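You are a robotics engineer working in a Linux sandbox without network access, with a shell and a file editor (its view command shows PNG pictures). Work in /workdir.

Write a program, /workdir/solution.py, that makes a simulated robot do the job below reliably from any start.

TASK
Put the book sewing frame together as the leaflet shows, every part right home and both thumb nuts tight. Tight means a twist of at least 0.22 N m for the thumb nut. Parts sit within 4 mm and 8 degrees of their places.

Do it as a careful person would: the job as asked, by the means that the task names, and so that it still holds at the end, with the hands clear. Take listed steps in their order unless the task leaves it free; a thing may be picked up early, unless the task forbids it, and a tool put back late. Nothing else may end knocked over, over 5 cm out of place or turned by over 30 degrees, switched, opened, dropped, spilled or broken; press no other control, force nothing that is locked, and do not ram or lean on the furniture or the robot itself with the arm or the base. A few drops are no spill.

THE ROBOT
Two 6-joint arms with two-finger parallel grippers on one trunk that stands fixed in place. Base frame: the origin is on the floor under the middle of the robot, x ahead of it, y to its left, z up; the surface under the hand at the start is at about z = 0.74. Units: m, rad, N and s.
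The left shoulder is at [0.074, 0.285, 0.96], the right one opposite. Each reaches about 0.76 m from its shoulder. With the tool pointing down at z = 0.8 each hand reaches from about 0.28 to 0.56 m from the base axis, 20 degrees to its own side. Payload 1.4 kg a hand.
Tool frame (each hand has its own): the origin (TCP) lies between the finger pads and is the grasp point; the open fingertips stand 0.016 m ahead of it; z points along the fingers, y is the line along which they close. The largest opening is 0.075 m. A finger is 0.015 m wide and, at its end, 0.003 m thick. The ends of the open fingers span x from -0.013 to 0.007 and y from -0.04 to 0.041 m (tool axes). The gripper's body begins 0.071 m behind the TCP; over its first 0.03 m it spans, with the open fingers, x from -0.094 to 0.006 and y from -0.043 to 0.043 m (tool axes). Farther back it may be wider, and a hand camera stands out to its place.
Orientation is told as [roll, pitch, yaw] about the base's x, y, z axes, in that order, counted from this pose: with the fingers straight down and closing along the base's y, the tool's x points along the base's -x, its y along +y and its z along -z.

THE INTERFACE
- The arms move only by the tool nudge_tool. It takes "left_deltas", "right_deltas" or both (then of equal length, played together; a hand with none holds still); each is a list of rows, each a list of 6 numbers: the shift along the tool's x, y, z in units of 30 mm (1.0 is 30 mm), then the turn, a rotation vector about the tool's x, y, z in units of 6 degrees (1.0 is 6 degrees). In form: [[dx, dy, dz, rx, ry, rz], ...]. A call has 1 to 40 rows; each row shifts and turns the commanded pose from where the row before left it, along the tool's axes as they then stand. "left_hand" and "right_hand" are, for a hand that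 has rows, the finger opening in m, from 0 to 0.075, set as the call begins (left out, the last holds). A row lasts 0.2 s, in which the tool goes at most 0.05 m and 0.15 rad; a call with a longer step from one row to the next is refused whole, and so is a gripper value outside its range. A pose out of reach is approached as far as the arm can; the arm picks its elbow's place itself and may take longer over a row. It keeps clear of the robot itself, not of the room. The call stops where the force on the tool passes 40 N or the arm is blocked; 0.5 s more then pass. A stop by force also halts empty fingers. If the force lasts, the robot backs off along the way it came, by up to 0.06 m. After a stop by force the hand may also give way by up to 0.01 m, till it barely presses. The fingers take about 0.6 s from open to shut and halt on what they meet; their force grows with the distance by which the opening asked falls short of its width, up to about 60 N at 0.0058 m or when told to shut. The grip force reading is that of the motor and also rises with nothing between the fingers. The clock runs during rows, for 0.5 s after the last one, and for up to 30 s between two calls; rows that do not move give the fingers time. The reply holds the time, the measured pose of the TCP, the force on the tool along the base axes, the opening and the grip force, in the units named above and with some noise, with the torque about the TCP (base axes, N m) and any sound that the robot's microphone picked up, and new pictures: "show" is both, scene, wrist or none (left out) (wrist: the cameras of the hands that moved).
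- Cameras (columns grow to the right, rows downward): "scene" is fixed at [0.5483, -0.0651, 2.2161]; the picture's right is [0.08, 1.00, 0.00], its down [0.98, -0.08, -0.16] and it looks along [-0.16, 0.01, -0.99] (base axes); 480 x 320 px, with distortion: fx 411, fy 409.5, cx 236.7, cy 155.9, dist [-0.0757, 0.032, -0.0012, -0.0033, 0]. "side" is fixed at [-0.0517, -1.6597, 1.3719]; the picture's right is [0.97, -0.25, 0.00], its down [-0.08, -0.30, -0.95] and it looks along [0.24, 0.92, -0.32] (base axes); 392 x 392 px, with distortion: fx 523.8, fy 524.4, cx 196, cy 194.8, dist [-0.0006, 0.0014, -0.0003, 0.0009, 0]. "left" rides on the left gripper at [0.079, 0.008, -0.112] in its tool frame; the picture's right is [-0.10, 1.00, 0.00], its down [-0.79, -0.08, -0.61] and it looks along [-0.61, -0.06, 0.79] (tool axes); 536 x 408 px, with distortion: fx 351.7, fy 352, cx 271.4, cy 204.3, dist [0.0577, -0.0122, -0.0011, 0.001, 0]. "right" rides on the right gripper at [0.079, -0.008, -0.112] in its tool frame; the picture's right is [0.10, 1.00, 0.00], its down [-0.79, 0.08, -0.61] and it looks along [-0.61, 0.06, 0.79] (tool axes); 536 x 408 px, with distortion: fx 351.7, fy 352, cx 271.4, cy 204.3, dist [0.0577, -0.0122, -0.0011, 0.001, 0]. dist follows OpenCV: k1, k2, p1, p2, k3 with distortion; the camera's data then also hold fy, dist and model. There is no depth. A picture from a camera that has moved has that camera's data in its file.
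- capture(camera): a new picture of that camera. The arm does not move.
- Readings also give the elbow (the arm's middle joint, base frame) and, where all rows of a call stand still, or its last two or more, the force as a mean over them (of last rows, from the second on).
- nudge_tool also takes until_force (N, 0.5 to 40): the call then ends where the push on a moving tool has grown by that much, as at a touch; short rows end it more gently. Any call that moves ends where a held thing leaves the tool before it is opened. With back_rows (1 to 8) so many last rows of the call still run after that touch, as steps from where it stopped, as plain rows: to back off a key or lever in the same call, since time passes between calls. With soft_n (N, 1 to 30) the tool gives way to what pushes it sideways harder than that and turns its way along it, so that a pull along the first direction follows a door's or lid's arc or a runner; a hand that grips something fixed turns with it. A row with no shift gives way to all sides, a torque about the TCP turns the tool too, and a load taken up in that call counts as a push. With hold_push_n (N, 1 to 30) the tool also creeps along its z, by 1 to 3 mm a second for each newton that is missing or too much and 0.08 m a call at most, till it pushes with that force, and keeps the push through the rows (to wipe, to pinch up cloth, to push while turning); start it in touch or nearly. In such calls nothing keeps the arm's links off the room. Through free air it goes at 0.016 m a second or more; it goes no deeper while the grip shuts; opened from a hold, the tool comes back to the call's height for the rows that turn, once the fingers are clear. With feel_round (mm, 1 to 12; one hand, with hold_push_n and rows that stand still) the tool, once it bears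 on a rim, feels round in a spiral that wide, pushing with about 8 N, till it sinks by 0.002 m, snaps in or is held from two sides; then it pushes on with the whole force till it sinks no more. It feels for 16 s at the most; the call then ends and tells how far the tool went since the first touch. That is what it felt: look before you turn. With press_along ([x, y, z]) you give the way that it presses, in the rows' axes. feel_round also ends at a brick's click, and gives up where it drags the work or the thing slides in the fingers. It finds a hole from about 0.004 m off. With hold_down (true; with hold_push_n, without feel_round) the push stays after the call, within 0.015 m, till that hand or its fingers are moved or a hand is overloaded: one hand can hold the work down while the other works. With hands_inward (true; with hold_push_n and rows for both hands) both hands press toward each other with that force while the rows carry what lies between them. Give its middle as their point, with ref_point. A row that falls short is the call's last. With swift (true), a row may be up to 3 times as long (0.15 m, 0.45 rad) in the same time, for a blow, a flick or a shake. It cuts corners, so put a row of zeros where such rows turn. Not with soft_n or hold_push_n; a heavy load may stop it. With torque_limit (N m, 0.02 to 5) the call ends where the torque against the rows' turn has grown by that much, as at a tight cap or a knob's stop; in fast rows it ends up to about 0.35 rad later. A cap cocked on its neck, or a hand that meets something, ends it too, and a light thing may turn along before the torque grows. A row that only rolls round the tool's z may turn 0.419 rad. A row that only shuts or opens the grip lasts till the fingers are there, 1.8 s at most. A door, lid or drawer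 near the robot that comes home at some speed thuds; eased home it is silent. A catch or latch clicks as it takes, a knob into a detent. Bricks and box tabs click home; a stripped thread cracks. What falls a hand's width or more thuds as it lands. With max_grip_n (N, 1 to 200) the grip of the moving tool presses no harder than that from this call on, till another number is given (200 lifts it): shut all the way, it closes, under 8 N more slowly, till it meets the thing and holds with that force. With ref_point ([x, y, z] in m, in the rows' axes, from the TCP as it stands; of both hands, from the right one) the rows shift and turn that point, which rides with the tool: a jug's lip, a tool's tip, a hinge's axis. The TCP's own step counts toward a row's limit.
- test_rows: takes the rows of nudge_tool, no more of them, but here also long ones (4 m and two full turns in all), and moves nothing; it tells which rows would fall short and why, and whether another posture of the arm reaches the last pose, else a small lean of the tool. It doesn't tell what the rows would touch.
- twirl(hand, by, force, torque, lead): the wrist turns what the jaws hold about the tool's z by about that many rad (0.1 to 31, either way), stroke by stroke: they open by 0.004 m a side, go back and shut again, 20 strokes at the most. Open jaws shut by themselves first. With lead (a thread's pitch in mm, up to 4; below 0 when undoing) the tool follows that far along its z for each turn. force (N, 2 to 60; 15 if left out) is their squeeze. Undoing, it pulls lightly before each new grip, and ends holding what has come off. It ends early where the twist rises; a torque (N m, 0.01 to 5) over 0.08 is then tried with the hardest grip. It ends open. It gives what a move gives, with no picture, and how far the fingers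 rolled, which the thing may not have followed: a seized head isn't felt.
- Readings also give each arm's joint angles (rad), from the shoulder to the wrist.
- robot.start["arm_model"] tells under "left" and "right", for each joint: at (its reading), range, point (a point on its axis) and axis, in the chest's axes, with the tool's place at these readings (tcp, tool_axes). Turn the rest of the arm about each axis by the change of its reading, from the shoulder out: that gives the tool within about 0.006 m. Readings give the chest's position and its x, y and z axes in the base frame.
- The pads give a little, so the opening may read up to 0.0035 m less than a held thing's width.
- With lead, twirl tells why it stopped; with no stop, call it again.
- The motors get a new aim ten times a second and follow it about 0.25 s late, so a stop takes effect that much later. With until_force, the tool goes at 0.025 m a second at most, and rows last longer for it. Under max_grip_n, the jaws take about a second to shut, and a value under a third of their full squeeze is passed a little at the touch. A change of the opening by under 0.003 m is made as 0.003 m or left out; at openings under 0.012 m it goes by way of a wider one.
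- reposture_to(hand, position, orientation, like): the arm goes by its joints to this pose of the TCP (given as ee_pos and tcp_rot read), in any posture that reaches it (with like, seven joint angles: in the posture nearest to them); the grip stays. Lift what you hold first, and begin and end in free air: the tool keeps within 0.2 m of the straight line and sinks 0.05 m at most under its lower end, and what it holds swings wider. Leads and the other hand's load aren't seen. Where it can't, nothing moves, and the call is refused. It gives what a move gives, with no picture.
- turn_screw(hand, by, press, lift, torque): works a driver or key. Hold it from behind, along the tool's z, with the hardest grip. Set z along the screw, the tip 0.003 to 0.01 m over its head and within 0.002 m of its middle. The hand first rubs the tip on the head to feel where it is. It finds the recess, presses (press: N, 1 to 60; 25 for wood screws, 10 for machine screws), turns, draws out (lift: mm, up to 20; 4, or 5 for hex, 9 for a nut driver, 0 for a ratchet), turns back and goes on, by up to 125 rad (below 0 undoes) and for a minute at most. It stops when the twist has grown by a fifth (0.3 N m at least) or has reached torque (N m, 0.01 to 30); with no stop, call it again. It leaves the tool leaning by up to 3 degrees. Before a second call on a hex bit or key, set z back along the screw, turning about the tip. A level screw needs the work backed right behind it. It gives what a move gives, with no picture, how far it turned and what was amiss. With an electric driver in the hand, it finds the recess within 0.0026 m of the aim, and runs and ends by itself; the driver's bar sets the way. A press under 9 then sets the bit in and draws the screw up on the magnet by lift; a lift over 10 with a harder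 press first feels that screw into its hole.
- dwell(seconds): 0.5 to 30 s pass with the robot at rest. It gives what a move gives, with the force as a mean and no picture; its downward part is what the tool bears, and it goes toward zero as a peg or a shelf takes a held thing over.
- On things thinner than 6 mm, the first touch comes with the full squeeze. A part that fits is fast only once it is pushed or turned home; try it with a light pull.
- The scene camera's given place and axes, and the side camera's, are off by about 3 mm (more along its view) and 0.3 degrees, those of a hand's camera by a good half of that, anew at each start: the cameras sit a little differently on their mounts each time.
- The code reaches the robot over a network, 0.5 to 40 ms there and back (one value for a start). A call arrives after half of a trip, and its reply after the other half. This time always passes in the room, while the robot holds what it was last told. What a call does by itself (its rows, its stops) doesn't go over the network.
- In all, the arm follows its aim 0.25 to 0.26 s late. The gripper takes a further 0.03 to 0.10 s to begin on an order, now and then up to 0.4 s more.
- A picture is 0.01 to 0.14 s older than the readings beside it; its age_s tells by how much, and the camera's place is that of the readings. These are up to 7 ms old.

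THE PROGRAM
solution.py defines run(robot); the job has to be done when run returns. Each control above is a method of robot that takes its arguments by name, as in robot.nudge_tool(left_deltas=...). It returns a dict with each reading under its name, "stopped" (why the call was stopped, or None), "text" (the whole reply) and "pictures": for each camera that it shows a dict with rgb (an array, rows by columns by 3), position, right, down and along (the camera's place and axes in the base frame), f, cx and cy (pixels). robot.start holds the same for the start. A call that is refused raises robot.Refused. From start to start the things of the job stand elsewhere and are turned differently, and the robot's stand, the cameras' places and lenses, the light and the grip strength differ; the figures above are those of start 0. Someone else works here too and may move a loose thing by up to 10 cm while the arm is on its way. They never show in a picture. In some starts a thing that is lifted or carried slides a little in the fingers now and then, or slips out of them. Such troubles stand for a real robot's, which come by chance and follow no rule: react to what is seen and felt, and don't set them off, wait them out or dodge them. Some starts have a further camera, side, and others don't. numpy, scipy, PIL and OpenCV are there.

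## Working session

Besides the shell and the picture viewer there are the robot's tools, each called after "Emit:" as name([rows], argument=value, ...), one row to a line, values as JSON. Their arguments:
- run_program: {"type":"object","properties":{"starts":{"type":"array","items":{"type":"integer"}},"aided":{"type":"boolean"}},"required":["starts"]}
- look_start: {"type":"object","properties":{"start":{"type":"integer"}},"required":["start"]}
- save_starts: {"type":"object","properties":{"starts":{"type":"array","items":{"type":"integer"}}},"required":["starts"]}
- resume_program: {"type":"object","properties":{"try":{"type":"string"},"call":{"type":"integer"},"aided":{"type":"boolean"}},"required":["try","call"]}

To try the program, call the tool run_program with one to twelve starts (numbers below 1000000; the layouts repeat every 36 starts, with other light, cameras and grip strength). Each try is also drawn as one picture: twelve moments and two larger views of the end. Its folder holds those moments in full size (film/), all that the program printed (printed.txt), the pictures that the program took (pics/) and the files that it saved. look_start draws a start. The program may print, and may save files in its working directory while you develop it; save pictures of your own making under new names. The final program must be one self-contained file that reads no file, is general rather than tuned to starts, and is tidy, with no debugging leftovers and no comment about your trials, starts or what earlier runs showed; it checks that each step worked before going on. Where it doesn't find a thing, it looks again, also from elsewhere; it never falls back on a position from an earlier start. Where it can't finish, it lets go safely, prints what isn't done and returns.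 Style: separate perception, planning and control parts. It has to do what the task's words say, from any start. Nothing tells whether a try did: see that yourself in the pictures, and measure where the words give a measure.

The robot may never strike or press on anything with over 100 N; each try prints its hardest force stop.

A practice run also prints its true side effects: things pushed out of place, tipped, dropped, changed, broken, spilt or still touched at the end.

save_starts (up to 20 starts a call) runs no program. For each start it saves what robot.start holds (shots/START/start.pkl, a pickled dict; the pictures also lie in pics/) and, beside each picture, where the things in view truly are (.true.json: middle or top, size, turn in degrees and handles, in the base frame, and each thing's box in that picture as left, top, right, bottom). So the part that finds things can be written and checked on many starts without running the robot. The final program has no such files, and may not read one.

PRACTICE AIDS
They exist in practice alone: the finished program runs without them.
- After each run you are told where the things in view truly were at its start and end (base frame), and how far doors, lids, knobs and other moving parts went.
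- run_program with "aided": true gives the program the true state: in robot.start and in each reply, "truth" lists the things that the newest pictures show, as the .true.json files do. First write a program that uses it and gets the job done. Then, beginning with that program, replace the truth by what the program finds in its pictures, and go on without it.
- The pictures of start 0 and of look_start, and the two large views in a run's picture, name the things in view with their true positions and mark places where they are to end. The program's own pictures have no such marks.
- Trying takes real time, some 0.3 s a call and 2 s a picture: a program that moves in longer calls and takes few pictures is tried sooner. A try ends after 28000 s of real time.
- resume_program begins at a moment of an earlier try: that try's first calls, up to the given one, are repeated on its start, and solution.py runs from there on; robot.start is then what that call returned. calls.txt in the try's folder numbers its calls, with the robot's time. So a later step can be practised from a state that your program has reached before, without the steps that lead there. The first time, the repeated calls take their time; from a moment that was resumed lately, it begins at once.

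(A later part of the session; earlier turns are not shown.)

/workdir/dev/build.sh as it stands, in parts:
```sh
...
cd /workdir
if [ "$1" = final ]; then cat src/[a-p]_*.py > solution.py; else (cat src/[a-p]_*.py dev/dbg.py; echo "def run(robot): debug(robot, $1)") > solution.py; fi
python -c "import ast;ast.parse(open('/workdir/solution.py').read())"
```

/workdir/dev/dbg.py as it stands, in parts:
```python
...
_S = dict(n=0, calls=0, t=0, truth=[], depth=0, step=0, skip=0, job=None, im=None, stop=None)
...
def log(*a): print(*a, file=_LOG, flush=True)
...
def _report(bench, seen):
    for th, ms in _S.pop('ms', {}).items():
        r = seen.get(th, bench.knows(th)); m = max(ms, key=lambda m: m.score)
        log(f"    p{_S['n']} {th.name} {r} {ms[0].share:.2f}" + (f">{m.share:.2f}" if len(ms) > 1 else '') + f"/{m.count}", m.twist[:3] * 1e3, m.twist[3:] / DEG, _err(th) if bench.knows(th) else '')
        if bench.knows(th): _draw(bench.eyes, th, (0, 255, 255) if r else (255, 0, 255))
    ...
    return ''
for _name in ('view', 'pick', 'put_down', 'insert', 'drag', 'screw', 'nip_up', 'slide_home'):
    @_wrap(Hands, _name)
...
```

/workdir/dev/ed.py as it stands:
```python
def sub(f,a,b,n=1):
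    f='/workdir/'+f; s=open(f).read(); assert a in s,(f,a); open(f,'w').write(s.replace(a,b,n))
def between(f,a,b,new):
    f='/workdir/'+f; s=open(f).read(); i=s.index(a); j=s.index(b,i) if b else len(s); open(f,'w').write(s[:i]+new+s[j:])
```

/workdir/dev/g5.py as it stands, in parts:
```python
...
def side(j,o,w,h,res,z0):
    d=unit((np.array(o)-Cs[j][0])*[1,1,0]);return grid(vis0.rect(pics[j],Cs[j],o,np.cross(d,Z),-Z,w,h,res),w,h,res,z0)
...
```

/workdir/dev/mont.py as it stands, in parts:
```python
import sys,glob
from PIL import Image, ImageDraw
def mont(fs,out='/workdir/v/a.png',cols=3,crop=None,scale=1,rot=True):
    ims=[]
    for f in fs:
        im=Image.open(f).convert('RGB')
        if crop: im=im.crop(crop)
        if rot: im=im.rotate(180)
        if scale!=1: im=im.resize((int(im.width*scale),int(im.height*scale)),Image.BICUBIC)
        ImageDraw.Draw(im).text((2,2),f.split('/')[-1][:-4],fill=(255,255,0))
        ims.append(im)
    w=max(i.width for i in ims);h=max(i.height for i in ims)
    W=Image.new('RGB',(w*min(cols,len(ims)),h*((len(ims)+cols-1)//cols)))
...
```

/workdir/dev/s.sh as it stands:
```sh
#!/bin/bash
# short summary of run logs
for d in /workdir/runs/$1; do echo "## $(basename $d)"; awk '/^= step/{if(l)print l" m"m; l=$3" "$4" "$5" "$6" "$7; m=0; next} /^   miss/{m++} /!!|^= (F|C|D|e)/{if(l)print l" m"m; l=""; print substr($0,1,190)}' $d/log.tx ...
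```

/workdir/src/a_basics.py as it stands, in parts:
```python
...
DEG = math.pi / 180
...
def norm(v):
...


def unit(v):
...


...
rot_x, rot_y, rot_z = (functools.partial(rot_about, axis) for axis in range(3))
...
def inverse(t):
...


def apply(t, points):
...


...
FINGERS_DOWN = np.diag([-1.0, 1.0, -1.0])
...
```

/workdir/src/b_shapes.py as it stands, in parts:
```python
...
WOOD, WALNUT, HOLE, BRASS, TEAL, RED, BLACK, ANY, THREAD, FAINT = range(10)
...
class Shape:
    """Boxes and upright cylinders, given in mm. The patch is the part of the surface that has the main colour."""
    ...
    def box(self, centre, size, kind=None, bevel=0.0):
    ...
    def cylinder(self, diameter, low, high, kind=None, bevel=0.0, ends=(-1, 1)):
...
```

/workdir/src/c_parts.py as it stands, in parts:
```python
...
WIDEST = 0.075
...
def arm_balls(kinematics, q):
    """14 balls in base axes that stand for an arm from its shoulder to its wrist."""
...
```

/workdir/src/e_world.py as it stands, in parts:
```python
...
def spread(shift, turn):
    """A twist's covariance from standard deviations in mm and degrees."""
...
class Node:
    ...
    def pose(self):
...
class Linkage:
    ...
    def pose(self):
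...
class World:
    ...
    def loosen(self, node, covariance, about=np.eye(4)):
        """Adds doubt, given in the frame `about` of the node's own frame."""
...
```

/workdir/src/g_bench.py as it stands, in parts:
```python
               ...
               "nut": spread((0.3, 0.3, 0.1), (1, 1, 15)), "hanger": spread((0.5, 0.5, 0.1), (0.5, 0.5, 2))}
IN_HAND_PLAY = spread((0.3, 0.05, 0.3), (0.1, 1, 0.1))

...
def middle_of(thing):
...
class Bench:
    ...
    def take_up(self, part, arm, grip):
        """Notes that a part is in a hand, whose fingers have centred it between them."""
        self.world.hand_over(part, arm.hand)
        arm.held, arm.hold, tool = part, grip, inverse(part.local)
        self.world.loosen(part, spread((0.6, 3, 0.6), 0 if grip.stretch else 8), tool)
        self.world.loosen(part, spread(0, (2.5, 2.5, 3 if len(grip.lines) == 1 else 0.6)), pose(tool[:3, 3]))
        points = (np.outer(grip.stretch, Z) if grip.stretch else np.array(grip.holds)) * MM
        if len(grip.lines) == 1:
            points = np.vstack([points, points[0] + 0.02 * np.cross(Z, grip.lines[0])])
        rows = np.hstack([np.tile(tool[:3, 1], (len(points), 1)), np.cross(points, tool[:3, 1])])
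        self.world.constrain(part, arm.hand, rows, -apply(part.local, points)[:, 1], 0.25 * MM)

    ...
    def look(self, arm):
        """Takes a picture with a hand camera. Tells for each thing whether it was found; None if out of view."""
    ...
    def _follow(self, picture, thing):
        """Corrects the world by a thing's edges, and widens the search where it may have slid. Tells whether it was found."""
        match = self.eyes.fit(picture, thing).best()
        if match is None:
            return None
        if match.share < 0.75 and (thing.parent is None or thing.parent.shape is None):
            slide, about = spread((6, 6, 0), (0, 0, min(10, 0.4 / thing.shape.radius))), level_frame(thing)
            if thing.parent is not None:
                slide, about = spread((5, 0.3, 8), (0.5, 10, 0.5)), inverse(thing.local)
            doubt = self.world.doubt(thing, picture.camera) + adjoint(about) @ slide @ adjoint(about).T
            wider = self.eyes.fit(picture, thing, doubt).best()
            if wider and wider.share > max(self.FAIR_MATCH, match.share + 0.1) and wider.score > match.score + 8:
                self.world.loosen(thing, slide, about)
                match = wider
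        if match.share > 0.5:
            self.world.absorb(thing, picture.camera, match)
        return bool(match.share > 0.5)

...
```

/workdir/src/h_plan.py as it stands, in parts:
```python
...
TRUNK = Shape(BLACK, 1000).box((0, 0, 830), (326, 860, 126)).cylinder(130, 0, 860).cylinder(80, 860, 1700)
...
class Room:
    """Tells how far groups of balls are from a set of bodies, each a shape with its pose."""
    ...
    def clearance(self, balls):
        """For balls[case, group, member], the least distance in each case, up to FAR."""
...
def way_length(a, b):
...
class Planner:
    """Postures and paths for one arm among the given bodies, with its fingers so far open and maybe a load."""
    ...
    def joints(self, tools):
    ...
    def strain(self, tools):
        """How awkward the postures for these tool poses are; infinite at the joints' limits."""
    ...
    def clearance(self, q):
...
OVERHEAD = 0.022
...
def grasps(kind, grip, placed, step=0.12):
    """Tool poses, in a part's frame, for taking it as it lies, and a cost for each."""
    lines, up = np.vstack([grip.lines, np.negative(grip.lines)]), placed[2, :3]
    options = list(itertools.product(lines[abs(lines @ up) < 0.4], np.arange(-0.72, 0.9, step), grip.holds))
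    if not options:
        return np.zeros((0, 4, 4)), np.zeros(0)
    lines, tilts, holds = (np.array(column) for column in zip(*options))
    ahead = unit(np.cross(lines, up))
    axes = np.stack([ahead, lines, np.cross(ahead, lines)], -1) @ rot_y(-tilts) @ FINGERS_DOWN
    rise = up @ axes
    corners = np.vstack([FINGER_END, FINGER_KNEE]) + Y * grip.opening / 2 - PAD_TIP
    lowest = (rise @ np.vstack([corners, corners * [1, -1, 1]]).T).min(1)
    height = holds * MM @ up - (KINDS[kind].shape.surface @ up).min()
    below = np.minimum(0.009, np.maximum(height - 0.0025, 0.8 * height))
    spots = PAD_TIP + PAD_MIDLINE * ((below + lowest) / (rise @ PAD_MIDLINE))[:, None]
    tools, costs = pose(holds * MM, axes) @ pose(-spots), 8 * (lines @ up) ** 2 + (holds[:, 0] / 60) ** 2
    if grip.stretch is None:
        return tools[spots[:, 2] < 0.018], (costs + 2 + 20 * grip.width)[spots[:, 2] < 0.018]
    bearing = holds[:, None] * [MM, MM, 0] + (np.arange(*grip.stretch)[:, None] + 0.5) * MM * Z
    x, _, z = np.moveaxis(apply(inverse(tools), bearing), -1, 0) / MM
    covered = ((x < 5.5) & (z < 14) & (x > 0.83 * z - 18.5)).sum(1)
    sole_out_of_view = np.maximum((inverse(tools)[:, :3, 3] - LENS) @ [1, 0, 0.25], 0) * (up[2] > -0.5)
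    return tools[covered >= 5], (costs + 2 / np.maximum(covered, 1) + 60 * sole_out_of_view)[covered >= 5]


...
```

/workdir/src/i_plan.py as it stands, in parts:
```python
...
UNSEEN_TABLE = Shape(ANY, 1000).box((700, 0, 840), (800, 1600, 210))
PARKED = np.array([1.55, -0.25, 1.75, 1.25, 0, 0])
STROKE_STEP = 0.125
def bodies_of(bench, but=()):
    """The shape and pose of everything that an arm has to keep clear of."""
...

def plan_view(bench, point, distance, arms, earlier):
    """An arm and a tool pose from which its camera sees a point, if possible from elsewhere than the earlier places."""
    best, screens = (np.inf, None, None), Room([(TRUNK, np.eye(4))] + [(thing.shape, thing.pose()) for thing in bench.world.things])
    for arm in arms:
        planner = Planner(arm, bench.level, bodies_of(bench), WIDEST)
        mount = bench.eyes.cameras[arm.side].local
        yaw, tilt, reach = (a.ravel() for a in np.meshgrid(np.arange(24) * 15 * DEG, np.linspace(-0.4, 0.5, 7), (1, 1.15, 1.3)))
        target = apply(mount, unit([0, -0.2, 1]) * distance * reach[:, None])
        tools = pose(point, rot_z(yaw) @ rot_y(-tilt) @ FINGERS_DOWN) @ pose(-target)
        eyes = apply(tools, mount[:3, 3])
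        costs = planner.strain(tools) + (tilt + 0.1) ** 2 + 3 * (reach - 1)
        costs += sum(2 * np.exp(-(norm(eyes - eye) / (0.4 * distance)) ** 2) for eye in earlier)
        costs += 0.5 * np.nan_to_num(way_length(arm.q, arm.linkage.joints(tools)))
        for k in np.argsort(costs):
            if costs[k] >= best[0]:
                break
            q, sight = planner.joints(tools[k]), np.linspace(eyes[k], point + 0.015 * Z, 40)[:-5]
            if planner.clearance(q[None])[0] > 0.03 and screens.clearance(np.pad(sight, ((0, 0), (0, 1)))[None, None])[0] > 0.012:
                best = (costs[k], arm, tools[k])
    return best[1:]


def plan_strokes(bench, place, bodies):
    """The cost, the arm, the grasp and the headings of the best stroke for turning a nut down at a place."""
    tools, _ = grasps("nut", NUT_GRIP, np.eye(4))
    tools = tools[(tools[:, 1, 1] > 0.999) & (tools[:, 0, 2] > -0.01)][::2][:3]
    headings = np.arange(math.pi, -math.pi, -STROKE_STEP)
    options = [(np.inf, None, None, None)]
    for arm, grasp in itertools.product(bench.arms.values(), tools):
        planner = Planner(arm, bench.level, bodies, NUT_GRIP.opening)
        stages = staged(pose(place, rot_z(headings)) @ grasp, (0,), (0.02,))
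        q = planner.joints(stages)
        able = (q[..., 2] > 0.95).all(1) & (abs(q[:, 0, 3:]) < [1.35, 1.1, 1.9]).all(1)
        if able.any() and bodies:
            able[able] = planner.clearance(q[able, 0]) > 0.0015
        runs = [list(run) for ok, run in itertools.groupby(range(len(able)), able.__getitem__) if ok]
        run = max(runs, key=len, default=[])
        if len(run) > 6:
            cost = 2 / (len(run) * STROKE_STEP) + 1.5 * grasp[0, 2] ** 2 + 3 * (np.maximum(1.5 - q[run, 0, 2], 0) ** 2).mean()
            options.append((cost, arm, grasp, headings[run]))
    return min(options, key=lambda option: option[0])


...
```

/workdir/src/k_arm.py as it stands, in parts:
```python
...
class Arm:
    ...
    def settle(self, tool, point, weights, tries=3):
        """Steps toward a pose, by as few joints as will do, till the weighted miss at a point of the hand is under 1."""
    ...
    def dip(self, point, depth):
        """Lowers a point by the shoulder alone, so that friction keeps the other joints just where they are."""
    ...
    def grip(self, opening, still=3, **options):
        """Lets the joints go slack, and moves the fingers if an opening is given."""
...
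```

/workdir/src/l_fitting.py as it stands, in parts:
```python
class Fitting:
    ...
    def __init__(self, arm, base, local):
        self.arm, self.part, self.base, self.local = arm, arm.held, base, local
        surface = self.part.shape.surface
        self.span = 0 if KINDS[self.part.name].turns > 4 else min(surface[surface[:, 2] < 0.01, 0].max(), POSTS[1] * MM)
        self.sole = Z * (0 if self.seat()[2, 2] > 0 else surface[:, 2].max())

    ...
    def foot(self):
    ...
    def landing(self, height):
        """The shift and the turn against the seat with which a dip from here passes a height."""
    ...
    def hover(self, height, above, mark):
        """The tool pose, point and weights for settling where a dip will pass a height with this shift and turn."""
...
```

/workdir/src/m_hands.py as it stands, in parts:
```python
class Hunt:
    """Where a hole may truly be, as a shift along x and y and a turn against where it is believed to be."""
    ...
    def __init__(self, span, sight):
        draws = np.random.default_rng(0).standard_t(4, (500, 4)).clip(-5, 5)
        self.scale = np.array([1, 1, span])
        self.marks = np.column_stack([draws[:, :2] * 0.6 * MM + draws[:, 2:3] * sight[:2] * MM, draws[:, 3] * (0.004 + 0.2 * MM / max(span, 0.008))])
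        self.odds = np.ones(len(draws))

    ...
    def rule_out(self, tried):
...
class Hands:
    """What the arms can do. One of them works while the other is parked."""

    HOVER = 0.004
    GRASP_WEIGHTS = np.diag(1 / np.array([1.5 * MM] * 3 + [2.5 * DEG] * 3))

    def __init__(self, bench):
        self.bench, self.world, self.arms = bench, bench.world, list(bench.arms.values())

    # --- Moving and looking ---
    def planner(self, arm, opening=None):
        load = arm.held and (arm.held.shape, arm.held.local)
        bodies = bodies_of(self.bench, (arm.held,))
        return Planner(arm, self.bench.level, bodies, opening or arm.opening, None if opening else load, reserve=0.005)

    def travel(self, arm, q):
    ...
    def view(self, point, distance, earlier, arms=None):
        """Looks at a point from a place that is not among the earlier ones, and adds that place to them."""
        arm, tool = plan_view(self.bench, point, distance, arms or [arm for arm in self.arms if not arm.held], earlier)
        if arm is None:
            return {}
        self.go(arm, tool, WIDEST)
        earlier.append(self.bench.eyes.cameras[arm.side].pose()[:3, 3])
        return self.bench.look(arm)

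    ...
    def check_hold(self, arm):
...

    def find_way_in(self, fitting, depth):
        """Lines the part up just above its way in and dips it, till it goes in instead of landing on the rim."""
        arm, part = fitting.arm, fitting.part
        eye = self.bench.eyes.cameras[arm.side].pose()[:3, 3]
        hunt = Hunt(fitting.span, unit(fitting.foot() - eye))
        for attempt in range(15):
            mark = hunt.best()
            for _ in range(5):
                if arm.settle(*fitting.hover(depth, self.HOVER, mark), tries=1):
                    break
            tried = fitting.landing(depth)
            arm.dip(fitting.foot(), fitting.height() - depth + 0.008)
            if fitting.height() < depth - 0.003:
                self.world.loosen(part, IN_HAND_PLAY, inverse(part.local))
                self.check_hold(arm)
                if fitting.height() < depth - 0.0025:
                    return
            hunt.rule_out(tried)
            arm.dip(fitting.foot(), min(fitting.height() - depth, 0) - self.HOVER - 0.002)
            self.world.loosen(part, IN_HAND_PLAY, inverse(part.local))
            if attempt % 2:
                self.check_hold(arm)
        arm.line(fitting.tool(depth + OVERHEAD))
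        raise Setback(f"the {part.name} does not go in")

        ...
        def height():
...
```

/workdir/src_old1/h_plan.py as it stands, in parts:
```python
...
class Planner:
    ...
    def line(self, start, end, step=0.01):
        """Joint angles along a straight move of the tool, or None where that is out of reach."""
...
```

```bash
cd /workdir && PYTHONPATH=dev python - <<'E'
from ed import *
sub('src/i_plan.py','''PARKED =''','''HAND_BULK = Shape(ANY, 1000).box((-44, 0, -125), (104, 125, 170)).box((-18, 0, -12), (52, 100, 56)).box((55, 0, -122), (110, 60, 46))
LIMB_BULK = Shape(ANY, 1000).cylinder(90, -42, 42)
PARKED =''')
between('src/i_plan.py','def plan_view(','def plan_strokes','''def other_arm_bodies(bench, arm):
    other, = (other for other in bench.arms.values() if other is not arm)
    return [(HAND_BULK, other.tool())] + [(LIMB_BULK, pose(ball[:3])) for ball in arm_balls(other.kinematics, other.q)]


def plan_view(bench, point, distance, arms, earlier, slant):
    """An arm and a tool pose, tilted by about the slant, from which its camera sees a point; if possible from
    elsewhere than the earlier places."""
    best, things = (np.inf, None, None), [(thing.shape, thing.pose()) for thing in bench.world.things]
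    for arm in arms:
        others = other_arm_bodies(bench, arm)
        planner, screens = Planner(arm, bench.level, bodies_of(bench) + others, WIDEST), Room([(TRUNK, np.eye(4))] + things + others[1:])
        mount = bench.eyes.cameras[arm.side].local
        yaw, tilt, reach = (a.ravel() for a in np.meshgrid(np.arange(24) * 15 * DEG, np.linspace(-0.3, 0.6, 7), (1, 1.15, 1.3)))
        target = apply(mount, unit([0, -0.2, 1]) * distance * reach[:, None])
        tools = pose(point, rot_z(yaw) @ rot_y(-slant - tilt) @ FINGERS_DOWN) @ pose(-target)
        eyes = apply(tools, mount[:3, 3])
        costs = planner.strain(tools) + tilt ** 2 + 3 * (reach - 1)
        costs += sum(2 * np.exp(-(norm(eyes - eye) / (0.4 * distance)) ** 2) for eye in earlier)
        costs += 0.5 * np.nan_to_num(way_length(arm.q, arm.linkage.joints(tools)))
        for k in np.argsort(costs):
            if costs[k] >= best[0]:
                break
            q, sight = planner.joints(tools[k]), np.linspace(eyes[k], point + 0.015 * Z, 40)[:-6]
            if planner.clearance(q[None])[0] > 0.03 and screens.clearance(np.pad(sight, ((0, 0), (0, 1)))[None, None])[0] > 0.012:
                best = (costs[k], arm, tools[k])
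    return best[1:]


''')
f='src/m_hands.py'
sub(f,'''One of them works while the other is parked."""''','''One of them works while the other is parked or looks on."""''')
sub(f,'''bodies = bodies_of(self.bench, (arm.held,))''','''bodies = bodies_of(self.bench, (arm.held,)) + other_arm_bodies(self.bench, arm)''')
sub(f,'''if not arm.held], earlier)''','''if not arm.held], earlier, -0.1)''')
sub(f,'''    def find_way_in(self''','''    def call_onlooker(self, fitting):
        """Brings the other hand's camera to where it sees the held part from the side."""
        others = [arm for arm in self.arms if arm is not fitting.arm]
        arm, tool = plan_view(self.bench, (fitting.foot() + middle_of(fitting.part)) / 2, 0.24, others, [], 0.65)
        if arm is not None:
            arm.grip(WIDEST, still=0)
            self.travel(arm, self.planner(arm).joints(tool))
            fitting.onlooker = arm
            self.inspect(fitting)

    def inspect(self, fitting):
        if fitting.onlooker:
            self.bench.look(fitting.onlooker)
        self.check_hold(fitting.arm)

    def find_way_in(self''')
between(f,'        hunt = Hunt(','''        arm.line(fitting.tool(depth + OVERHEAD))
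        raise''','''        hunt = Hunt(fitting.span, unit(fitting.foot() - eye))
        for attempt in range(15):
            if attempt == 2 * (norm(fitting.foot() - arm.tool()[:3, 3]) < 0.08):
                self.call_onlooker(fitting)
            mark = hunt.best()
            for _ in range(5):
                if arm.settle(*fitting.hover(depth, self.HOVER, mark), tries=1):
                    break
            tried = fitting.landing(depth)
            arm.dip(fitting.foot(), fitting.height() - depth + 0.007)
            self.world.loosen(part, IN_HAND_PLAY, inverse(part.local))
            if fitting.height() < depth - 0.003:
                self.inspect(fitting)
                if fitting.height() < depth - 0.0025:
                    return
            hunt.rule_out(tried)
            arm.dip(fitting.foot(), min(fitting.height() - depth, 0) - self.HOVER - 0.002)
            self.world.loosen(part, IN_HAND_PLAY, inverse(part.local))
            self.inspect(fitting)
''')
sub(f,'''                self.world.loosen(part, IN_HAND_PLAY, inverse(part.local))
                self.check_hold(arm)
                if fitting.height() < end''','''                self.world.loosen(part, IN_HAND_PLAY, inverse(part.local))
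                self.inspect(fitting)
                if fitting.height() < end''')
sub(f,'np.array([1, 1, span])','np.array([1, 1, span + min(span, 0.008)])')
sub('src/l_fitting.py','''        surface =''','''        self.onlooker = None
        surface =''')
sub('src/g_bench.py',"spread(0, (2.5, 2.5, 3 if len(grip.lines) == 1 else 0.6))","spread(0, 2.5)")
sub('src/g_bench.py',"doubt).best()","doubt).best(least=25)")
sub('src/g_bench.py',"(0.1, 1, 0.1))","(0.1, 1.5, 0.1))")
sub('src/h_plan.py',"60 * sole_out_of_view","20 * sole_out_of_view")
sub('dev/dbg.py',"'slide_home')","'slide_home', 'call_onlooker')")
sub('dev/dbg.py',"""        log(f"    p{_S['n']} {th.name} {r}""","""        log(f"    p{_S['n']}{_S['cam'][0]}{'*' if any(a.held is th for a in bench.arms.values()) else ''} {th.name} {r}""")
E
cat > dev/l.sh <<'E'
#!/bin/bash
# l.sh RUN [from step] [extra regexp]: log without the routine sightings
awk -v s="= step ${2:-1} " 'index($0,s){f=1} f' /workdir/runs/$1/log.txt | grep -E "^=|^  [>!]|miss|\* |False${3:+|$3}" | cut -c1-${W:-150}
E
chmod +x dev/l.sh; dev/build.sh "resume='028_start3', step=8, tries=3"
```

```text
(no output)
```

Emit:
resume_program(try="028_start3", call=213, aided=true)

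```text
start 3: the program ran to its end; ended at 1732 s after 1126 calls; force stops 0; side effects: frame hanger is still touched; picture: runs/030_start3/film.png
truly, at the start (base frame, m): frame bed middle [0.477, 0.168, 0.753], turned -85.0 degrees; tape anchor middle [0.378, 0.5, 0.773], turned -102.0 degrees; tape hanger middle [0.64, 0.486, 0.747], turned -30.0 degrees; tape anchor middle [0.366, 0.442, 0.773], turned -102.0 degrees; tape hanger middle [0.274, 0.385, 0.747], turned 6.0 degrees; tape anchor middle [0.445, -0.201, 0.773], turned -107.0 degrees; tape hanger middle [0.337, -0.099, 0.747], turned 7.0 degrees; tape anchor middle [0.462, -0.144, 0.773], turned -107.0 degrees; tape hanger middle [0.454, -0.042, 0.747], turned -24.0 degrees; upright middle [0.465, 0.545, 0.84], turned -102.0 degrees; height collar middle [0.394, 0.56, 0.778], turned -102.0 degrees; upright middle [0.498, -0.283, 0.84], turned -107.0 degrees; height collar middle [0.428, -0.261, 0.778], turned -107.0 degrees; crossbar middle [0.32, 0.143, 0.748], turned 84.0 degrees; thumb nut middle [0.249, 0.198, 0.749], turned 119.0 degrees; thumb nut middle [0.26, -0.252, 0.749], turned -23.0 degrees
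truly, at the end (base frame, m): frame bed middle [0.476, 0.168, 0.753], turned -85.0 degrees; tape anchor middle [0.429, 0.246, 0.771], turned -85.0 degrees; tape hanger middle [0.277, 0.599, 0.747], turned 57.0 degrees; tape anchor middle [0.434, 0.192, 0.771], turned -85.0 degrees; tape hanger middle [0.274, 0.385, 0.747], turned 6.0 degrees; tape anchor middle [0.443, 0.084, 0.771], turned -85.0 degrees; tape hanger middle [0.441, 0.084, 0.958], turned 80.0 degrees; tape anchor middle [0.438, 0.139, 0.771], turned -85.0 degrees; tape hanger middle [0.351, -0.256, 0.747], turned -164.0 degrees; upright middle [0.425, 0.297, 0.838], turned -88.0 degrees; height collar middle [0.426, 0.297, 0.886], turned 158.0 degrees; upright middle [0.448, 0.034, 0.838], turned -88.0 degrees; height collar middle [0.448, 0.034, 0.886], turned -66.0 degrees; crossbar middle [0.437, 0.166, 0.904], turned 95.0 degrees; thumb nut middle [0.425, 0.297, 0.921], turned 91.0 degrees; thumb nut middle [0.448, 0.034, 0.921], turned 44.0 degrees
```

```bash
cd /workdir; dev/s.sh '030*'; dev/l.sh 030_start3 8 | awk '/= step 14/{exit} {print}' | cut -c1-135
```

```text
## 030_start3
8 fit upright@-132 c213 t0 m0; 9 fit upright@132 c247 t378 m3; 10 fit collar@132 c310 t453 m0; 
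  !! SETBACK c315 p31 the collar is not where it was ['fit', 'pick', 'reach_for']
11 fit collar@-132 c358 t520 m0; 12 fit crossbar@0 c390 t564 m0; 13 fit nut@-132 c419 t598 m0; 14 tighten nut@-132 c445 t626 m0; 15 fit nut@132 c625 t918 m0; 16 tighten nut@132 c652 t952 m0; 17 fit hanger@81 c918 t1328 m15; 
  !! SETBACK c1066 p142 the hanger does not go in ['fit', 'insert', 'find_way_in']
  !! SETBACK c1198 p174 the hanger does not go in ['fit', 'insert', 'find_way_in']
= FAILED the hanger does not go in
= end c1339 t1732 2334 cpu 73
= step 8 fit upright@-132 c213 t0 real 0
  > pick c213 p0 upright[467 548 840] left w0.027 cost 0.7 endtilt 0.36
    p3l* upright True 0.83/110 [-0.4 -0.2  0.6] [-0.2  0.1 -0.1] err [ 2.3  2.7 -0. ] tilt 1/0 yaw -102/-102.0
  > insert c224 p3 left bed[480 171 753] [-132  -40    8]
    p4l* upright True 0.81/111 [0.  0.2 0.1] [ 0.2  0.  -0. ] err [ 3.3  2.9 -0.7] tilt 0/1 yaw -85/-85.0
    p5l* upright True 0.80/109 [-0.   0.1  0. ] [ 0.1  0.  -0. ] err [ 3.2  2.4 -0.4] tilt 0/0 yaw -85/-85.0
  > call_onlooker c229 p5
    p6r* upright True 0.74>0.79/83 [ 2.1 -2.  -0.4] [ 0.   0.2 -0.6] err [5.4 4.1 0.3] tilt 0/0 yaw -85/-85.0
    p7l* upright True 0.78/111 [-0.   0.1 -0. ] [0.  0.  0.1] err [5.3 3.8 0.1] tilt 0/0 yaw -85/-85.0
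    p8r* upright True 0.81/64 [-1.4  2.   1.4] [ 0.6  0.6 -0. ] err [5.4 3.8 0.1] tilt 1/1 yaw -85/-85.0
    p9l* upright True 0.82/104 [ 0.6 -0.4 -0.3] [-0.  -0.1 -0.1] err [5.4 3.1 0. ] tilt 1/1 yaw -85/-85.0
  > slide_home c240 p9
    p10r* upright True 0.80/46 [-0.1 -0.4  1.2] [-0.1  0.  -0. ] err [5.4 2.8 1.1] tilt 0/0 yaw -85/-85.0
    p11l* upright True 0.83/102 [ 0.  -0.1 -0.4] [0.2 0.1 0. ] err [5.2 2.2 0.7] tilt 0/0 yaw -85/-85.0
= step 9 fit upright@132 c247 t378 real 45
  > pick c247 p12 upright[ 503 -282  840] right w0.027 cost 0.9 endtilt 0.48
    p15r* upright True 0.82/100 [ 1.6  0.3 -0. ] [ 0.3 -0.7  2.2] err [5.6 0.3 1. ] tilt 1/1 yaw -105/-107.0
  > insert c259 p15 right bed[482 171 753] [132 -40   8]
    p16r* upright True 0.56>0.64/100 [-0.2  0.5 -1.2] [-0.6 -0.4  0.1] err [5.7 2.1 0.4] tilt 0/0 yaw -85/-87.0
    p17r* upright True 0.55>0.64/100 [-1.4  2.9 -1.1] [0.4 0.1 0. ] err [ 6.   2.8 -0.3] tilt 1/1 yaw -85/-88.0
  > call_onlooker c264 p17
    p18l* upright True 0.73>0.78/86 [ 0.6 -1.6 -1.3] [-0.   0.1 -1.5] err [5.1 2.1 1.5] tilt 1/1 yaw -87/-87.0
    p19r* upright True 0.54>0.54/97 [-0.   0.   0.1] [-0.  0.  0.] err [5.1 2.3 1.5] tilt 1/1 yaw -88/-87.0
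   miss [-0.1 -0.4 -0.7]
    p20l* upright True 0.83/84 [-0.6 -0.3 -1.1] [ 0.   0.1 -0.4] err [ 4.2  1.  -1.6] tilt 1/1 yaw -86/-86.0
    p21r* upright True 0.59>0.65/99 [-0.9  1.1 -1.2] [-0.6 -0.3  0. ] err [ 3.1  3.1 -0.4] tilt 1/1 yaw -86/-86.0
   miss [0.5 1.5 0.9]
    p22l bed False 0.30>0.55/90 [-3.1 -2.8 -0.2] [-0.1  0.   0.7] err [2.3 3.9 0. ] tilt 0/0 yaw -85/-85.0
    p22l* upright True 0.85/86 [-0.5 -0.9 -1.8] [-0.2  0.  -0.3] err [ 2.9  3.2 -1.1] tilt 0/0 yaw -85/-84.0
    p23r* upright True 0.55>0.68/98 [-2.8  4.5 -0.1] [0.8 0.5 0. ] err [ 5.6  6.  -1.9] tilt 1/0 yaw -84/-84.0
   miss [ 1.   0.3 -0.6]
    p24l bed False 0.17>0.54/87 [-4.9 -6.4  0.1] [-0.   0.   0.5] err [2.4 3.9 0. ] tilt 0/0 yaw -85/-85.0
    p24l* upright True 0.85/92 [ 2.1 -5.3 -0.9] [-0.9 -0.4 -0.2] err [ 2.7  3.9 -2. ] tilt 1/1 yaw -86/-85.0
    p24l anchor False 0.47/40 [ 0.1 -0.3  0. ] [-0.  -0.  -0.1] err [ 2.3  3.6 -0.3] tilt 0/0 yaw -85/-85.0
    p24l anchor False 0.32/23 [ 0.1 -0.1 -0. ] [-0. -0.  0.] err [ 2.8  3.4 -0.3] tilt 5/5 yaw -85/-85.0
    p25r* upright True 0.58>0.67/95 [-2.2  4.4  0.8] [ 0.9  0.4 -0. ] err [ 3.   4.1 -2.6] tilt 1/1 yaw -86/-85.0
    p26l bed False 0.12>0.48/87 [-6.4 -4.9 -0.1] [-0.  0.  1.] err [2.5 4.  0. ] tilt 0/0 yaw -85/-85.0
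    p26l* upright True 0.81/83 [-0.8 -0.5 -0.8] [ 0.2  0.3 -0.2] err [ 2.9  3.6 -2.6] tilt 1/1 yaw -85/-84.0
    p26l anchor False 0.48/40 [ 0.3 -0.5  0. ] [-0.   0.  -0.1] err [ 2.3  3.7 -0.3] tilt 0/0 yaw -85/-85.0
    p26l anchor False 0.29/23 [ 0.2 -0.2  0. ] [-0.  0.  0.] err [ 2.9  3.5 -0.3] tilt 5/5 yaw -85/-85.0
    p27r* upright True 0.56>0.56/98 [0.1 0.2 0.4] [-0.1 -0.1  0. ] err [ 2.9  3.9 -1.4] tilt 1/1 yaw -85/-84.0
  > slide_home c303 p27
    p28l bed False 0.10>0.48/74 [-6.7 -6.2 -0.1] [0. 0. 2.] err [2.5 4.  0. ] tilt 0/0 yaw -85/-85.0
    p28l* upright True 0.85/64 [-0.3 -0.4 -0.2] [0.2 0.2 0. ] err [ 2.6  3.5 -2.6] tilt 0/0 yaw -85/-85.0
    p28l anchor False 0.44/40 [ 0.2 -0.5  0. ] [-0.   0.  -0.1] err [ 2.3  3.8 -0.3] tilt 0/0 yaw -85/-85.0
    p28l anchor False 0.28/23 [ 0.2 -0.2  0. ] [-0.  0.  0.] err [ 2.9  3.6 -0.3] tilt 5/5 yaw -85/-85.0
    p29r* upright True 0.57>0.68/97 [-2.6  6.2  0.4] [ 1.3  0.6 -0.1] err [ 6.4  5.9 -1.8] tilt 1/1 yaw -85/-85.0
= step 10 fit collar@132 c310 t453 real 132
  > pick c310 p30 collar[ 429 -251  778] right w0.03 cost 0.4 endtilt 0.60
    p31r collar False 0.00/68 [-0. -0. -0.] [ 0.  0. -0.] err [-68.8 -30.9   0.3] tilt 0/0 yaw -107/-112.0
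  !! SETBACK c315 p31 the collar is not where it was ['fit', 'pick', 'reach_for']
  > view c315 p31 [ 429 -261  788]
    p32r collar False 0.00/68 [ 0.  0. -0.] [-0.  0.  0.] err [-68.9 -31.1   0.3] tilt 0/0 yaw -107/-112.0
  > view c319 p32 [ 429 -261  778]
  > view c322 p33 [ 429 -261  778]
  > view c325 p34 [ 429 -261  778]
  > pick c328 p35 collar[ 500 -230  778] right w0.03 cost 0.4 endtilt 0.60
    p38r* collar True 0.71>0.71/45 [ 0.4 -1.   0. ] [ 0.5 -0.3 -0. ] err [1.2 0.1 0.8] tilt 0/0 yaw -113/-112.0
  > insert c339 p38 right upright[451  40 838] [  0   0 128]
    p39r* collar True 0.81/45 [ 0. -0. -0.] [-0.4 -0.2  0. ] err [1.3 2.7 1.2] tilt 2/2 yaw -63/-63.0
    p40r* collar True 0.81/45 [ 0.   0.1 -0. ] [-0.  -0.1  0. ] err [1.1 3.  1.2] tilt 0/0 yaw -63/-62.0
    p41r* collar True 0.84/45 [-0.  0.  0.] [ 0.  0. -0.] err [1.1 2.4 1.3] tilt 1/1 yaw -63/-62.0
  > slide_home c349 p41
    p42r* collar True 0.65>0.66/35 [-0.2 -0.  -0.1] [1.  0.1 0. ] err [1.8 2.3 0.5] tilt 1/0 yaw -63/-62.0
= step 11 fit collar@-132 c358 t520 real 197
  > pick c358 p43 collar[400 563 778] left w0.03 cost 0.3 endtilt 0.24
    p46l* collar True 0.93/41 [ 0.5 -0.   0.9] [-0.4  0.2  0. ] err [6.9 2.4 0.6] tilt 1/0 yaw -103/-102.0
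  > insert c370 p46 left upright[429 301 838] [  0   0 128]
    p47l upright False 0.48/86 [ 0.5 -0.2  0.5] [-0.   0.2  0.1] err [4.  3.3 0.1] tilt 0/0 yaw -86/-85.0
    p47l* collar True 0.85/41 [ 0.2 -0.   0.1] [-0.2 -0.   0. ] err [ 3.4  1.9 -1.2] tilt 1/0 yaw 163/163.0
    p48l upright False 0.47/92 [ 0.4 -0.1  0.2] [0.  0.2 0. ] err [4.  3.2 0.1] tilt 0/0 yaw -86/-85.0
    p48l* collar True 0.84/41 [0. 0. 0.] [ 0. -0.  0.] err [ 3.2  1.9 -0.3] tilt 0/1 yaw 162/162.0
    p49l upright False 0.38/91 [ 0.3 -0.1  0. ] [0.1 0.2 0. ] err [4.  3.2 0.1] tilt 0/0 yaw -86/-85.0
    p49l* collar True 0.92/41 [0.  0.1 0. ] [ 0.1 -0.1 -0. ] err [ 3.3  2.2 -1. ] tilt 2/2 yaw 163/163.0
  > slide_home c382 p49
    p50l* collar True 0.66>0.66/31 [ 0.5  0.1 -0.2] [ 0.  -0.4 -0. ] err [ 4.3  2.  -0.4] tilt 0/0 yaw 162/162.0
= step 12 fit crossbar@0 c390 t564 real 245
  > pick c390 p51 crossbar[320 149 748] left w0.028 cost 0.4 endtilt 0.40
    p52l bed False 0.48>0.63/79 [11.6  1.4 -3.1] [-0.3  0.3  0.3] err [1.9 2.2 0. ] tilt 0/0 yaw -86/-85.0
    p53l bed False 0.49>0.61/72 [ 6.   0.9 -1.4] [-0.1  0.1  0.4] err [2.  2.3 0. ] tilt 0/0 yaw -86/-85.0
    p54l bed False 0.48>0.59/73 [ 6.5  1.6 -2.4] [-0.2  0.2  0.5] err [2.  2.2 0. ] tilt 0/0 yaw -86/-85.0
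    p54l* crossbar True 0.99/115 [-0.8 -0.1  0.1] [-0.3  0.1  0.2] err [ 1.   5.1 -0.3] tilt 0/0 yaw 83/83.0
  > insert c400 p54 left bed[479 170 753] [  0 -40 156]
    p55l* crossbar True 0.92/116 [-0.1  0.  -0. ] [-0.1  0.   0. ] err [ 2.5  2.8 -0.8] tilt 0/0 yaw 94/95.0
    p56l* crossbar True 0.92/116 [-0.  0. -0.] [-0.1  0.  -0. ] err [2.5 2.6 0.1] tilt 0/1 yaw 94/94.0
    p57l* crossbar True 0.94/116 [-0.1  0.  -0. ] [-0.1  0.  -0. ] err [ 2.6  2.1 -1. ] tilt 2/3 yaw 94/95.0
  > slide_home c412 p57
    p58l* crossbar True 0.92/105 [0.2 0.4 0.1] [-0.1  0.  -0. ] err [ 3.7  1.7 -1.4] tilt 0/0 yaw 94/94.0
    p58l upright False 0.48/14 [ 0.3  0.2 -0.4] [-0.  -0.1 -0. ] err [2.7 1.8 0. ] tilt 0/1 yaw -86/-85.0
= step 13 fit nut@-132 c419 t598 real 286
  > pick c419 p59 nut[251 203 750] left w0.036 cost 0.4 endtilt -0.13
    p62l* nut True 0.98/53 [-0.1 -0.  -0.2] [ 0.2  2.  -0.2] err [1.1 5.3 0.8] tilt 1/0 yaw -17/119.0
  > insert c430 p62 left upright[429 299 838] [  0   0 171]
    p63l upright False 0.32/40 [-0.1 -0.1 -0. ] [0. 0. 0.] err [3.9 2.  0.2] tilt 0/0 yaw -86/-85.0
    p63l* nut True 0.97/53 [0.  0.1 0.1] [-0.   0.  -0.1] err [3.7 2.5 1.5] tilt 0/1 yaw -41/95.0
    p64l upright False 0.28/46 [-0.2  0.1 -0.1] [ 0.  0. -0.] err [3.9 2.  0.2] tilt 0/0 yaw -86/-85.0
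    p64l* nut True 0.98/53 [0. 0. 0.] [-0.  0.  0.] err [3.9 2.6 1.2] tilt 0/1 yaw -41/95.0
    p65l upright False 0.25/48 [-0.1  0.1 -0. ] [-0.  0. -0.] err [3.9 3.  0.2] tilt 0/0 yaw -86/-85.0
    p65l* nut True 0.96/53 [-0.   0.1  0.1] [ 0.1  0.1 -0. ] err [4.1 2.8 1.8] tilt 2/2 yaw -40/96.0
  > slide_home c439 p65
    p66l upright False 0.28/49 [ 0.1  0.4 -0. ] [-0.  0. -0.] err [4.9 2.  0.2] tilt 0/1 yaw -86/-86.0
    p66l* nut True 0.94/53 [-0.1  0.  -0.1] [0.2 0.  0. ] err [5.5 2.8 0.9] tilt 1/1 yaw -41/95.0
    p67l crossbar False 0.47/88 [-0.1 -0.3  0.1] [ 0.1 -0.  -0. ] err [3.4 2.3 0. ] tilt 0/0 yaw 94/95.0
    p67l upright False 0.24/39 [0.2 0.3 0.2] [-0.1  0.1 -0. ] err [3.9 3.1 0.2] tilt 0/0 yaw -86/-86.0
```

```bash
cd /workdir && awk '/= step 14/{f=1} /= step 15/{f=0} /= step 16/{f=1} /= step 17/{f=0} f' runs/030_start3/log.txt | awk '/twist/{printf "%s ", $2; n=1; next} /nut (True|False)/{if($0~/tilt/){match($0,/err.*/); printf "[%s %s] ", $4, substr($0,RSTART,48)}; next} /^  [>!]|^=/{print ""; print}' | sed 's/\[0\./\n[0./g; s/\[1\./\n[1./g' | cut -c1-260; dev/l.sh 030_start3 17 "crossbar" | head -40 | cut -c1-135
```

```text
= step 14 tighten nut@-132 c445 t626 real 322

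  > screw c445 p67 nut[429 299 928] upright[429 299 838] left [-3  0 18]

[0.91/78 err [3.8 2.1 0.8] tilt 1/0 yaw -40/95.0] 
[0.85/78 err [3.9 2.  1.2] tilt 1/0 yaw -41/95.0] 0.09 0.10 0.07 0.08 0.08 0.08 0.10 0.10 0.10 0.10 0.10 
[0.91/78 err [4.1 1.7 0.5] tilt 1/0 yaw -38/-128.0] 0.07 0.08 0.10 0.10 0.08 0.08 0.08 0.07 0.08 0.07 0.10 
[0.84/78 err [4.1 1.6 0.9] tilt 1/0 yaw -41/5.0] 0.08 0.09 0.05 0.06 0.06 0.07 0.07 0.07 0.08 0.07 0.07 
[0.85/78 err [4.2 1.4 1.5] tilt 1/0 yaw -40/142.0] 0.05 0.05 0.07 0.05 0.07 0.06 0.04 0.04 0.06 0.08 0.06 
[0.83/78 err [4.2 1.3 1.7] tilt 1/0 yaw -42/-87.0] 0.08 0.01 0.05 0.06 0.05 0.06 0.08 0.09 0.06 0.06 0.02 
[0.85/78 err [4.3 1.2 0.8] tilt 1/0 yaw -39/52.0] 0.06 0.07 0.06 0.07 0.03 0.05 0.07 0.05 0.03 0.04 0.02 
[0.87/78 err [4.3 1.2 1. ] tilt 1/0 yaw -43/-177.0] 0.04 0.05 0.06 0.02 0.05 0.03 0.03 0.02 0.05 0.04 0.05 
[0.85/78 err [4.4 1.1 1.5] tilt 1/0 yaw -39/-38.0] 0.01 0.02 0.01 0.03 0.04 0.05 0.03 0.00 0.05 0.04 0.05 
[0.89/78 err [4.4 1.  1.8] tilt 1/0 yaw -42/93.0] 0.01 0.01 0.03 0.01 0.01 0.02 0.03 0.02 0.04 0.05 0.02 
[0.87/78 err [4.4 1.  2.1] tilt 1/0 yaw -39/-128.0] 0.03 0.03 0.02 0.02 0.02 0.05 0.04 0.12 0.17 
[0.93/78 err [4.5 1.  1.9] tilt 1/0 yaw -41/93.0] 
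  > nip_up c610 p79 left nut[429 297 923] [430 296 932]
-0.07 -0.08 -0.05 -0.10 -0.16 0.12 0.18 0.20 0.25 
= step 16 tighten nut@132 c652 t952 real 941

  > screw c652 p87 nut[451  34 928] upright[450  34 838] left [-7  0 19]

[0.97/78 err [2.4 0.8 0.4] tilt 0/0 yaw 93/49.0] 
[0.99/78 err [2.2 0.8 0.5] tilt 0/0 yaw 93/49.0] 0.16 
[0.88/78 err [2.2 0.9 0.4] tilt 0/0 yaw 73/28.0] 
  > nip_up c665 p90 left nut[450  34 928] [444  31 933]
0.05 0.04 0.04 0.03 0.02 0.09 0.13 0.11 0.08 0.07 0.05 0.10 0.07 0.11 0.15 0.13 0.11 0.13 0.11 0.13 
[0.88/78 err [ 2.2  0.9 -0.1] tilt 0/0 yaw 72/-109.0] 0.12 0.14 0.13 0.12 0.12 0.13 
[0.91/78 err [2.2 0.9 0.4] tilt 0/0 yaw 81/127.0] 0.10 0.12 0.10 0.11 0.11 0.09 
[0.96/78 err [ 2.2  0.9 -0. ] tilt 0/0 yaw 89/0.0] 0.04 0.10 0.08 0.11 0.12 0.13 
[0.97/78 err [ 2.2  0.9 -0.4] tilt 0/0 yaw 95/-129.0] 0.08 0.11 0.10 0.11 0.07 0.13 
[0.99/78 err [2.2 0.9 0.1] tilt 0/0 yaw 104/103.0] 0.12 0.12 0.11 0.12 0.11 0.11 
[0.91/78 err [ 2.3 -0.  -0.4] tilt 0/0 yaw 112/-24.0] 0.09 0.07 0.11 0.10 0.08 0.14 
[0.85/78 err [2.3 1.  0.1] tilt 0/0 yaw 117/-152.0] 0.11 0.11 0.08 0.11 0.10 0.08 
[0.87/78 err [ 2.3  1.  -0.3] tilt 0/0 yaw 124/79.0] 0.07 0.09 0.09 0.09 0.09 0.10 
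[0.96/78 err [2.3 0.  0.3] tilt 0/0 yaw 128/-50.0] 0.00 0.07 0.08 0.09 0.08 0.08 
[0.95/78 err [ 2.3  1.  -0. ] tilt 0/0 yaw 141/-174.0] 0.05 0.05 0.11 0.10 0.07 0.09 
[0.96/78 err [2.3 1.  0.5] tilt 0/0 yaw 149/59.0] 0.03 0.08 0.11 0.06 0.08 0.07 
[0.87/78 err [2.4 0.1 0.1] tilt 0/0 yaw 155/-71.0] 0.06 0.06 0.09 0.08 0.03 0.06 
[0.88/78 err [ 2.4  0.2 -0.3] tilt 0/0 yaw 161/160.0] 0.01 0.08 0.09 0.07 0.09 0.05 
[0.90/78 err [2.5 0.2 0.3] tilt 0/0 yaw 170/36.0] 0.09 0.08 0.07 0.06 0.10 0.07 
[0.91/78 err [ 2.5  1.2 -0.2] tilt 0/0 yaw 178/-92.0] 
  > nip_up c847 p105 left nut[450  34 922] [445  31 933]
-0.04 -0.04 -0.03 -0.02 -0.06 -0.01 0.02 0.03 0.01 0.04 0.06 0.06 0.01 0.03 0.08 0.07 0.05 0.05 0.04 0.07 
[0.91/78 err [2.5 0.2 0.4] tilt 0/0 yaw 174/130.0] 
  > nip_up c877 p106 left nut[450  34 921] [445  31 933]
-0.03 -0.04 -0.02 -0.06 -0.08 -0.02 0.03 -0.03 0.00 -0.02 -0.01 -0.02 -0.04 0.01 0.05 0.05 0.08 0.09 -0.04 0.07 
[0.87/78 err [2.4 0.2 0.1] tilt 0/0 yaw -178/47.0] 
  > nip_up c905 p107 left nut[450  34 921] [445  31 933]
-0.04 -0.07 -0.06 -0.06 -0.04 0.16 0.24 0.33 
= step 17 fit hanger@81 c918 t1328 real 1734
  > pick c918 p107 hanger[337 -97 747] right w0.02 cost 1.4 endtilt 0.91
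    p110r* hanger True 0.95/79 [ 0.9 -0.9 -0.5] [-0.5 -1.   1.9] err [0.8 0.5 0.6] tilt 79/79 yaw 9/7.0
  > insert c931 p110 right crossbar[440 166 904] [-81   0 -26]
    p111r crossbar True 0.88/60 [-3.1 -3.   1.6] [ 0.1 -0.2 -0.5] err [3.4 0.3 0. ] tilt 0/0 yaw 94/95.0
    p111r* hanger True 0.89/75 [-0.3  0.7  0.2] [-0.1  0.2  1.1] err [ 5.5  1.4 -0.2] tilt 1/1 yaw 96/81.0
    p112r crossbar True 0.87/83 [ 0.9  0.8 -0.7] [0.2 0.  0.1] err [3.4 0.4 0. ] tilt 0/0 yaw 94/95.0
    p112r* hanger True 0.90/75 [-0.1  0.3  0.1] [-0.   0.1  0.1] err [4.3 0.9 0.7] tilt 1/1 yaw 94/79.0
   miss [ 0.2 -0.3 -0.1]
    p113r crossbar True 0.88/86 [1.2 0.2 0.4] [ 0.1 -0.   0.1] err [3.4 0.4 0. ] tilt 0/0 yaw 94/95.0
    p113r* hanger True 0.94/75 [-0.2  0.7  0. ] [ 0.3  0.1 -0.2] err [ 3.2  0.4 -0.3] tilt 1/1 yaw 94/79.0
   miss [-0.7  0.5  0.2]
    p114r crossbar True 0.89/84 [0.1 0.2 0.1] [ 0.1 -0.   0. ] err [3.4 0.4 0. ] tilt 0/0 yaw 94/95.0
    p114r* hanger True 0.91/75 [-0.1  0.2  0.1] [-0.1  0.1 -0.1] err [ 3.6  0.3 -0.6] tilt 0/0 yaw 94/80.0
  > call_onlooker c951 p114
    p115l crossbar True 0.94/120 [-0.3 -0.5 -0.2] [0.  0.1 0.1] err [3.4 0.4 0. ] tilt 0/0 yaw 95/95.0
    p115l* hanger True 0.62>0.52/45 [0.6 8.  7.8] [-0.  -0.   3.4] err [ 4.8  0.5 -1.7] tilt 1/1 yaw 101/80.0
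    p116r crossbar True 0.61/84 [-0.1  0.7 -1.1] [ 0.  -0.1  0. ] err [3.4 0.4 0. ] tilt 0/0 yaw 95/95.0
    p116r* hanger True 0.90/80 [-0.1  0.1 -0. ] [ 0.   0.1 -0. ] err [ 4.8  0.6 -1.1] tilt 1/1 yaw 101/80.0
   miss [1.  0.5 1.4]
    p117l crossbar True 0.85/121 [ 0.2 -0.9  0.6] [ 0. -0.  0.] err [3.4 0.4 0. ] tilt 0/0 yaw 95/95.0
    p117l* hanger True 0.54>0.59/45 [ 1.6  8.6 19.2] [-1.3  0.3 -0.4] err [2.7 0.9 0.8] tilt 3/2 yaw 95/74.0
    p118r crossbar True 0.82/81 [-0.1  0.1  0.2] [ 0.1 -0.  -0. ] err [3.4 0.4 0. ] tilt 0/0 yaw 95/95.0
    p118r* hanger True 0.88/81 [-0.2 -0.1  0.1] [-0.4  0.2 -0.1] err [2.7 1.  0.8] tilt 3/2 yaw 95/74.0
   miss [-0.8 -0.6 -1.9]
    p119l crossbar False 0.01/117 [-0.  -0.   0.1] [ 0. -0.  0.] err [3.4 0.4 0. ] tilt 0/0 yaw 95/95.0
    p119l upright False 0.02/27 [0.  0.1 0. ] [-0.  0. -0.] err [ 2.5 -0.1  0.1] tilt 0/0 yaw -85/-88.0
    p119l* hanger True 0.67>0.79/45 [ 0.3  0.6 -1. ] [ 0.6 -0.3 -2.6] err [ 3.3 -0.  -0.2] tilt 1/3 yaw 91/71.0
    p119l nut False 0.27/51 [-0.1 -0.2  0.3] [ 0.  -0.   0.1] err [2.5 0.1 0.3] tilt 0/0 yaw -179/44.0
    p119l collar False 0.00/14 [0. 0. 0.] [-0.  0. -0.] err [3.  0.5 0.3] tilt 0/0 yaw -63/-66.0
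    p120r crossbar True 0.77/78 [-0.7 -0.5  0.3] [ 0.1 -0.1 -0. ] err [3.4 0.4 0. ] tilt 0/0 yaw 95/95.0
    p120r* hanger True 0.85/82 [-0.1 -0.2  0.2] [-0.6  0.2 -0.2] err [ 2.9  0.6 -0. ] tilt 1/3 yaw 91/71.0
   miss [ 1.  -0.5 -1.9]
    p121l crossbar False 0.01/121 [ 0.  -0.   0.1] [ 0. -0. -0.] err [3.4 0.4 0. ] tilt 0/0 yaw 95/95.0
    p121l upright False 0.04/27 [-0.  0. -0.] [-0. -0.  0.] err [ 2.5 -0.1  0.1] tilt 0/0 yaw -85/-88.0
    p121l* hanger True 0.71>0.84/45 [-0.1 -1.5  2. ] [-2.3  0.3 -2.3] err [3.6 0.4 1.4] tilt 3/3 yaw 92/73.0
    p121l nut False 0.12/51 [ 0.  -0.1  0.4] [ 0.  0. -0.] err [2.5 0.1 0.3] tilt 0/0 yaw -179/44.0
    p121l collar False 0.01/14 [0. 0. 0.] [-0.  0. -0.] err [3.  0.5 0.3] tilt 0/0 yaw -63/-66.0
    p122r crossbar True 0.87/81 [-0.1 -0.1  0.4] [ 0.1 -0.1 -0.1] err [3.4 0.4 0. ] tilt 0/0 yaw 95/95.0
    p122r* hanger True 0.85/79 [ 0.1 -0.  -0.7] [0.1 0.  0.1] err [3.6 0.6 0.9] tilt 3/3 yaw 92/73.0
```

```bash
cd /workdir && ls runs/030_start3 | grep -v -E "^[dls][0-9]" ; PYTHONPATH=dev python -c "
from mont import mont
r='runs/030_start3/'
mont([r+'d110_right.jpg',r+'d112_right.jpg',r+'d115_left.jpg',r+'d119_left.jpg'],cols=2,scale=0.75)"
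```

```text
calls.txt
film
film.png
log.txt
pics
printed.txt
solution.py
```

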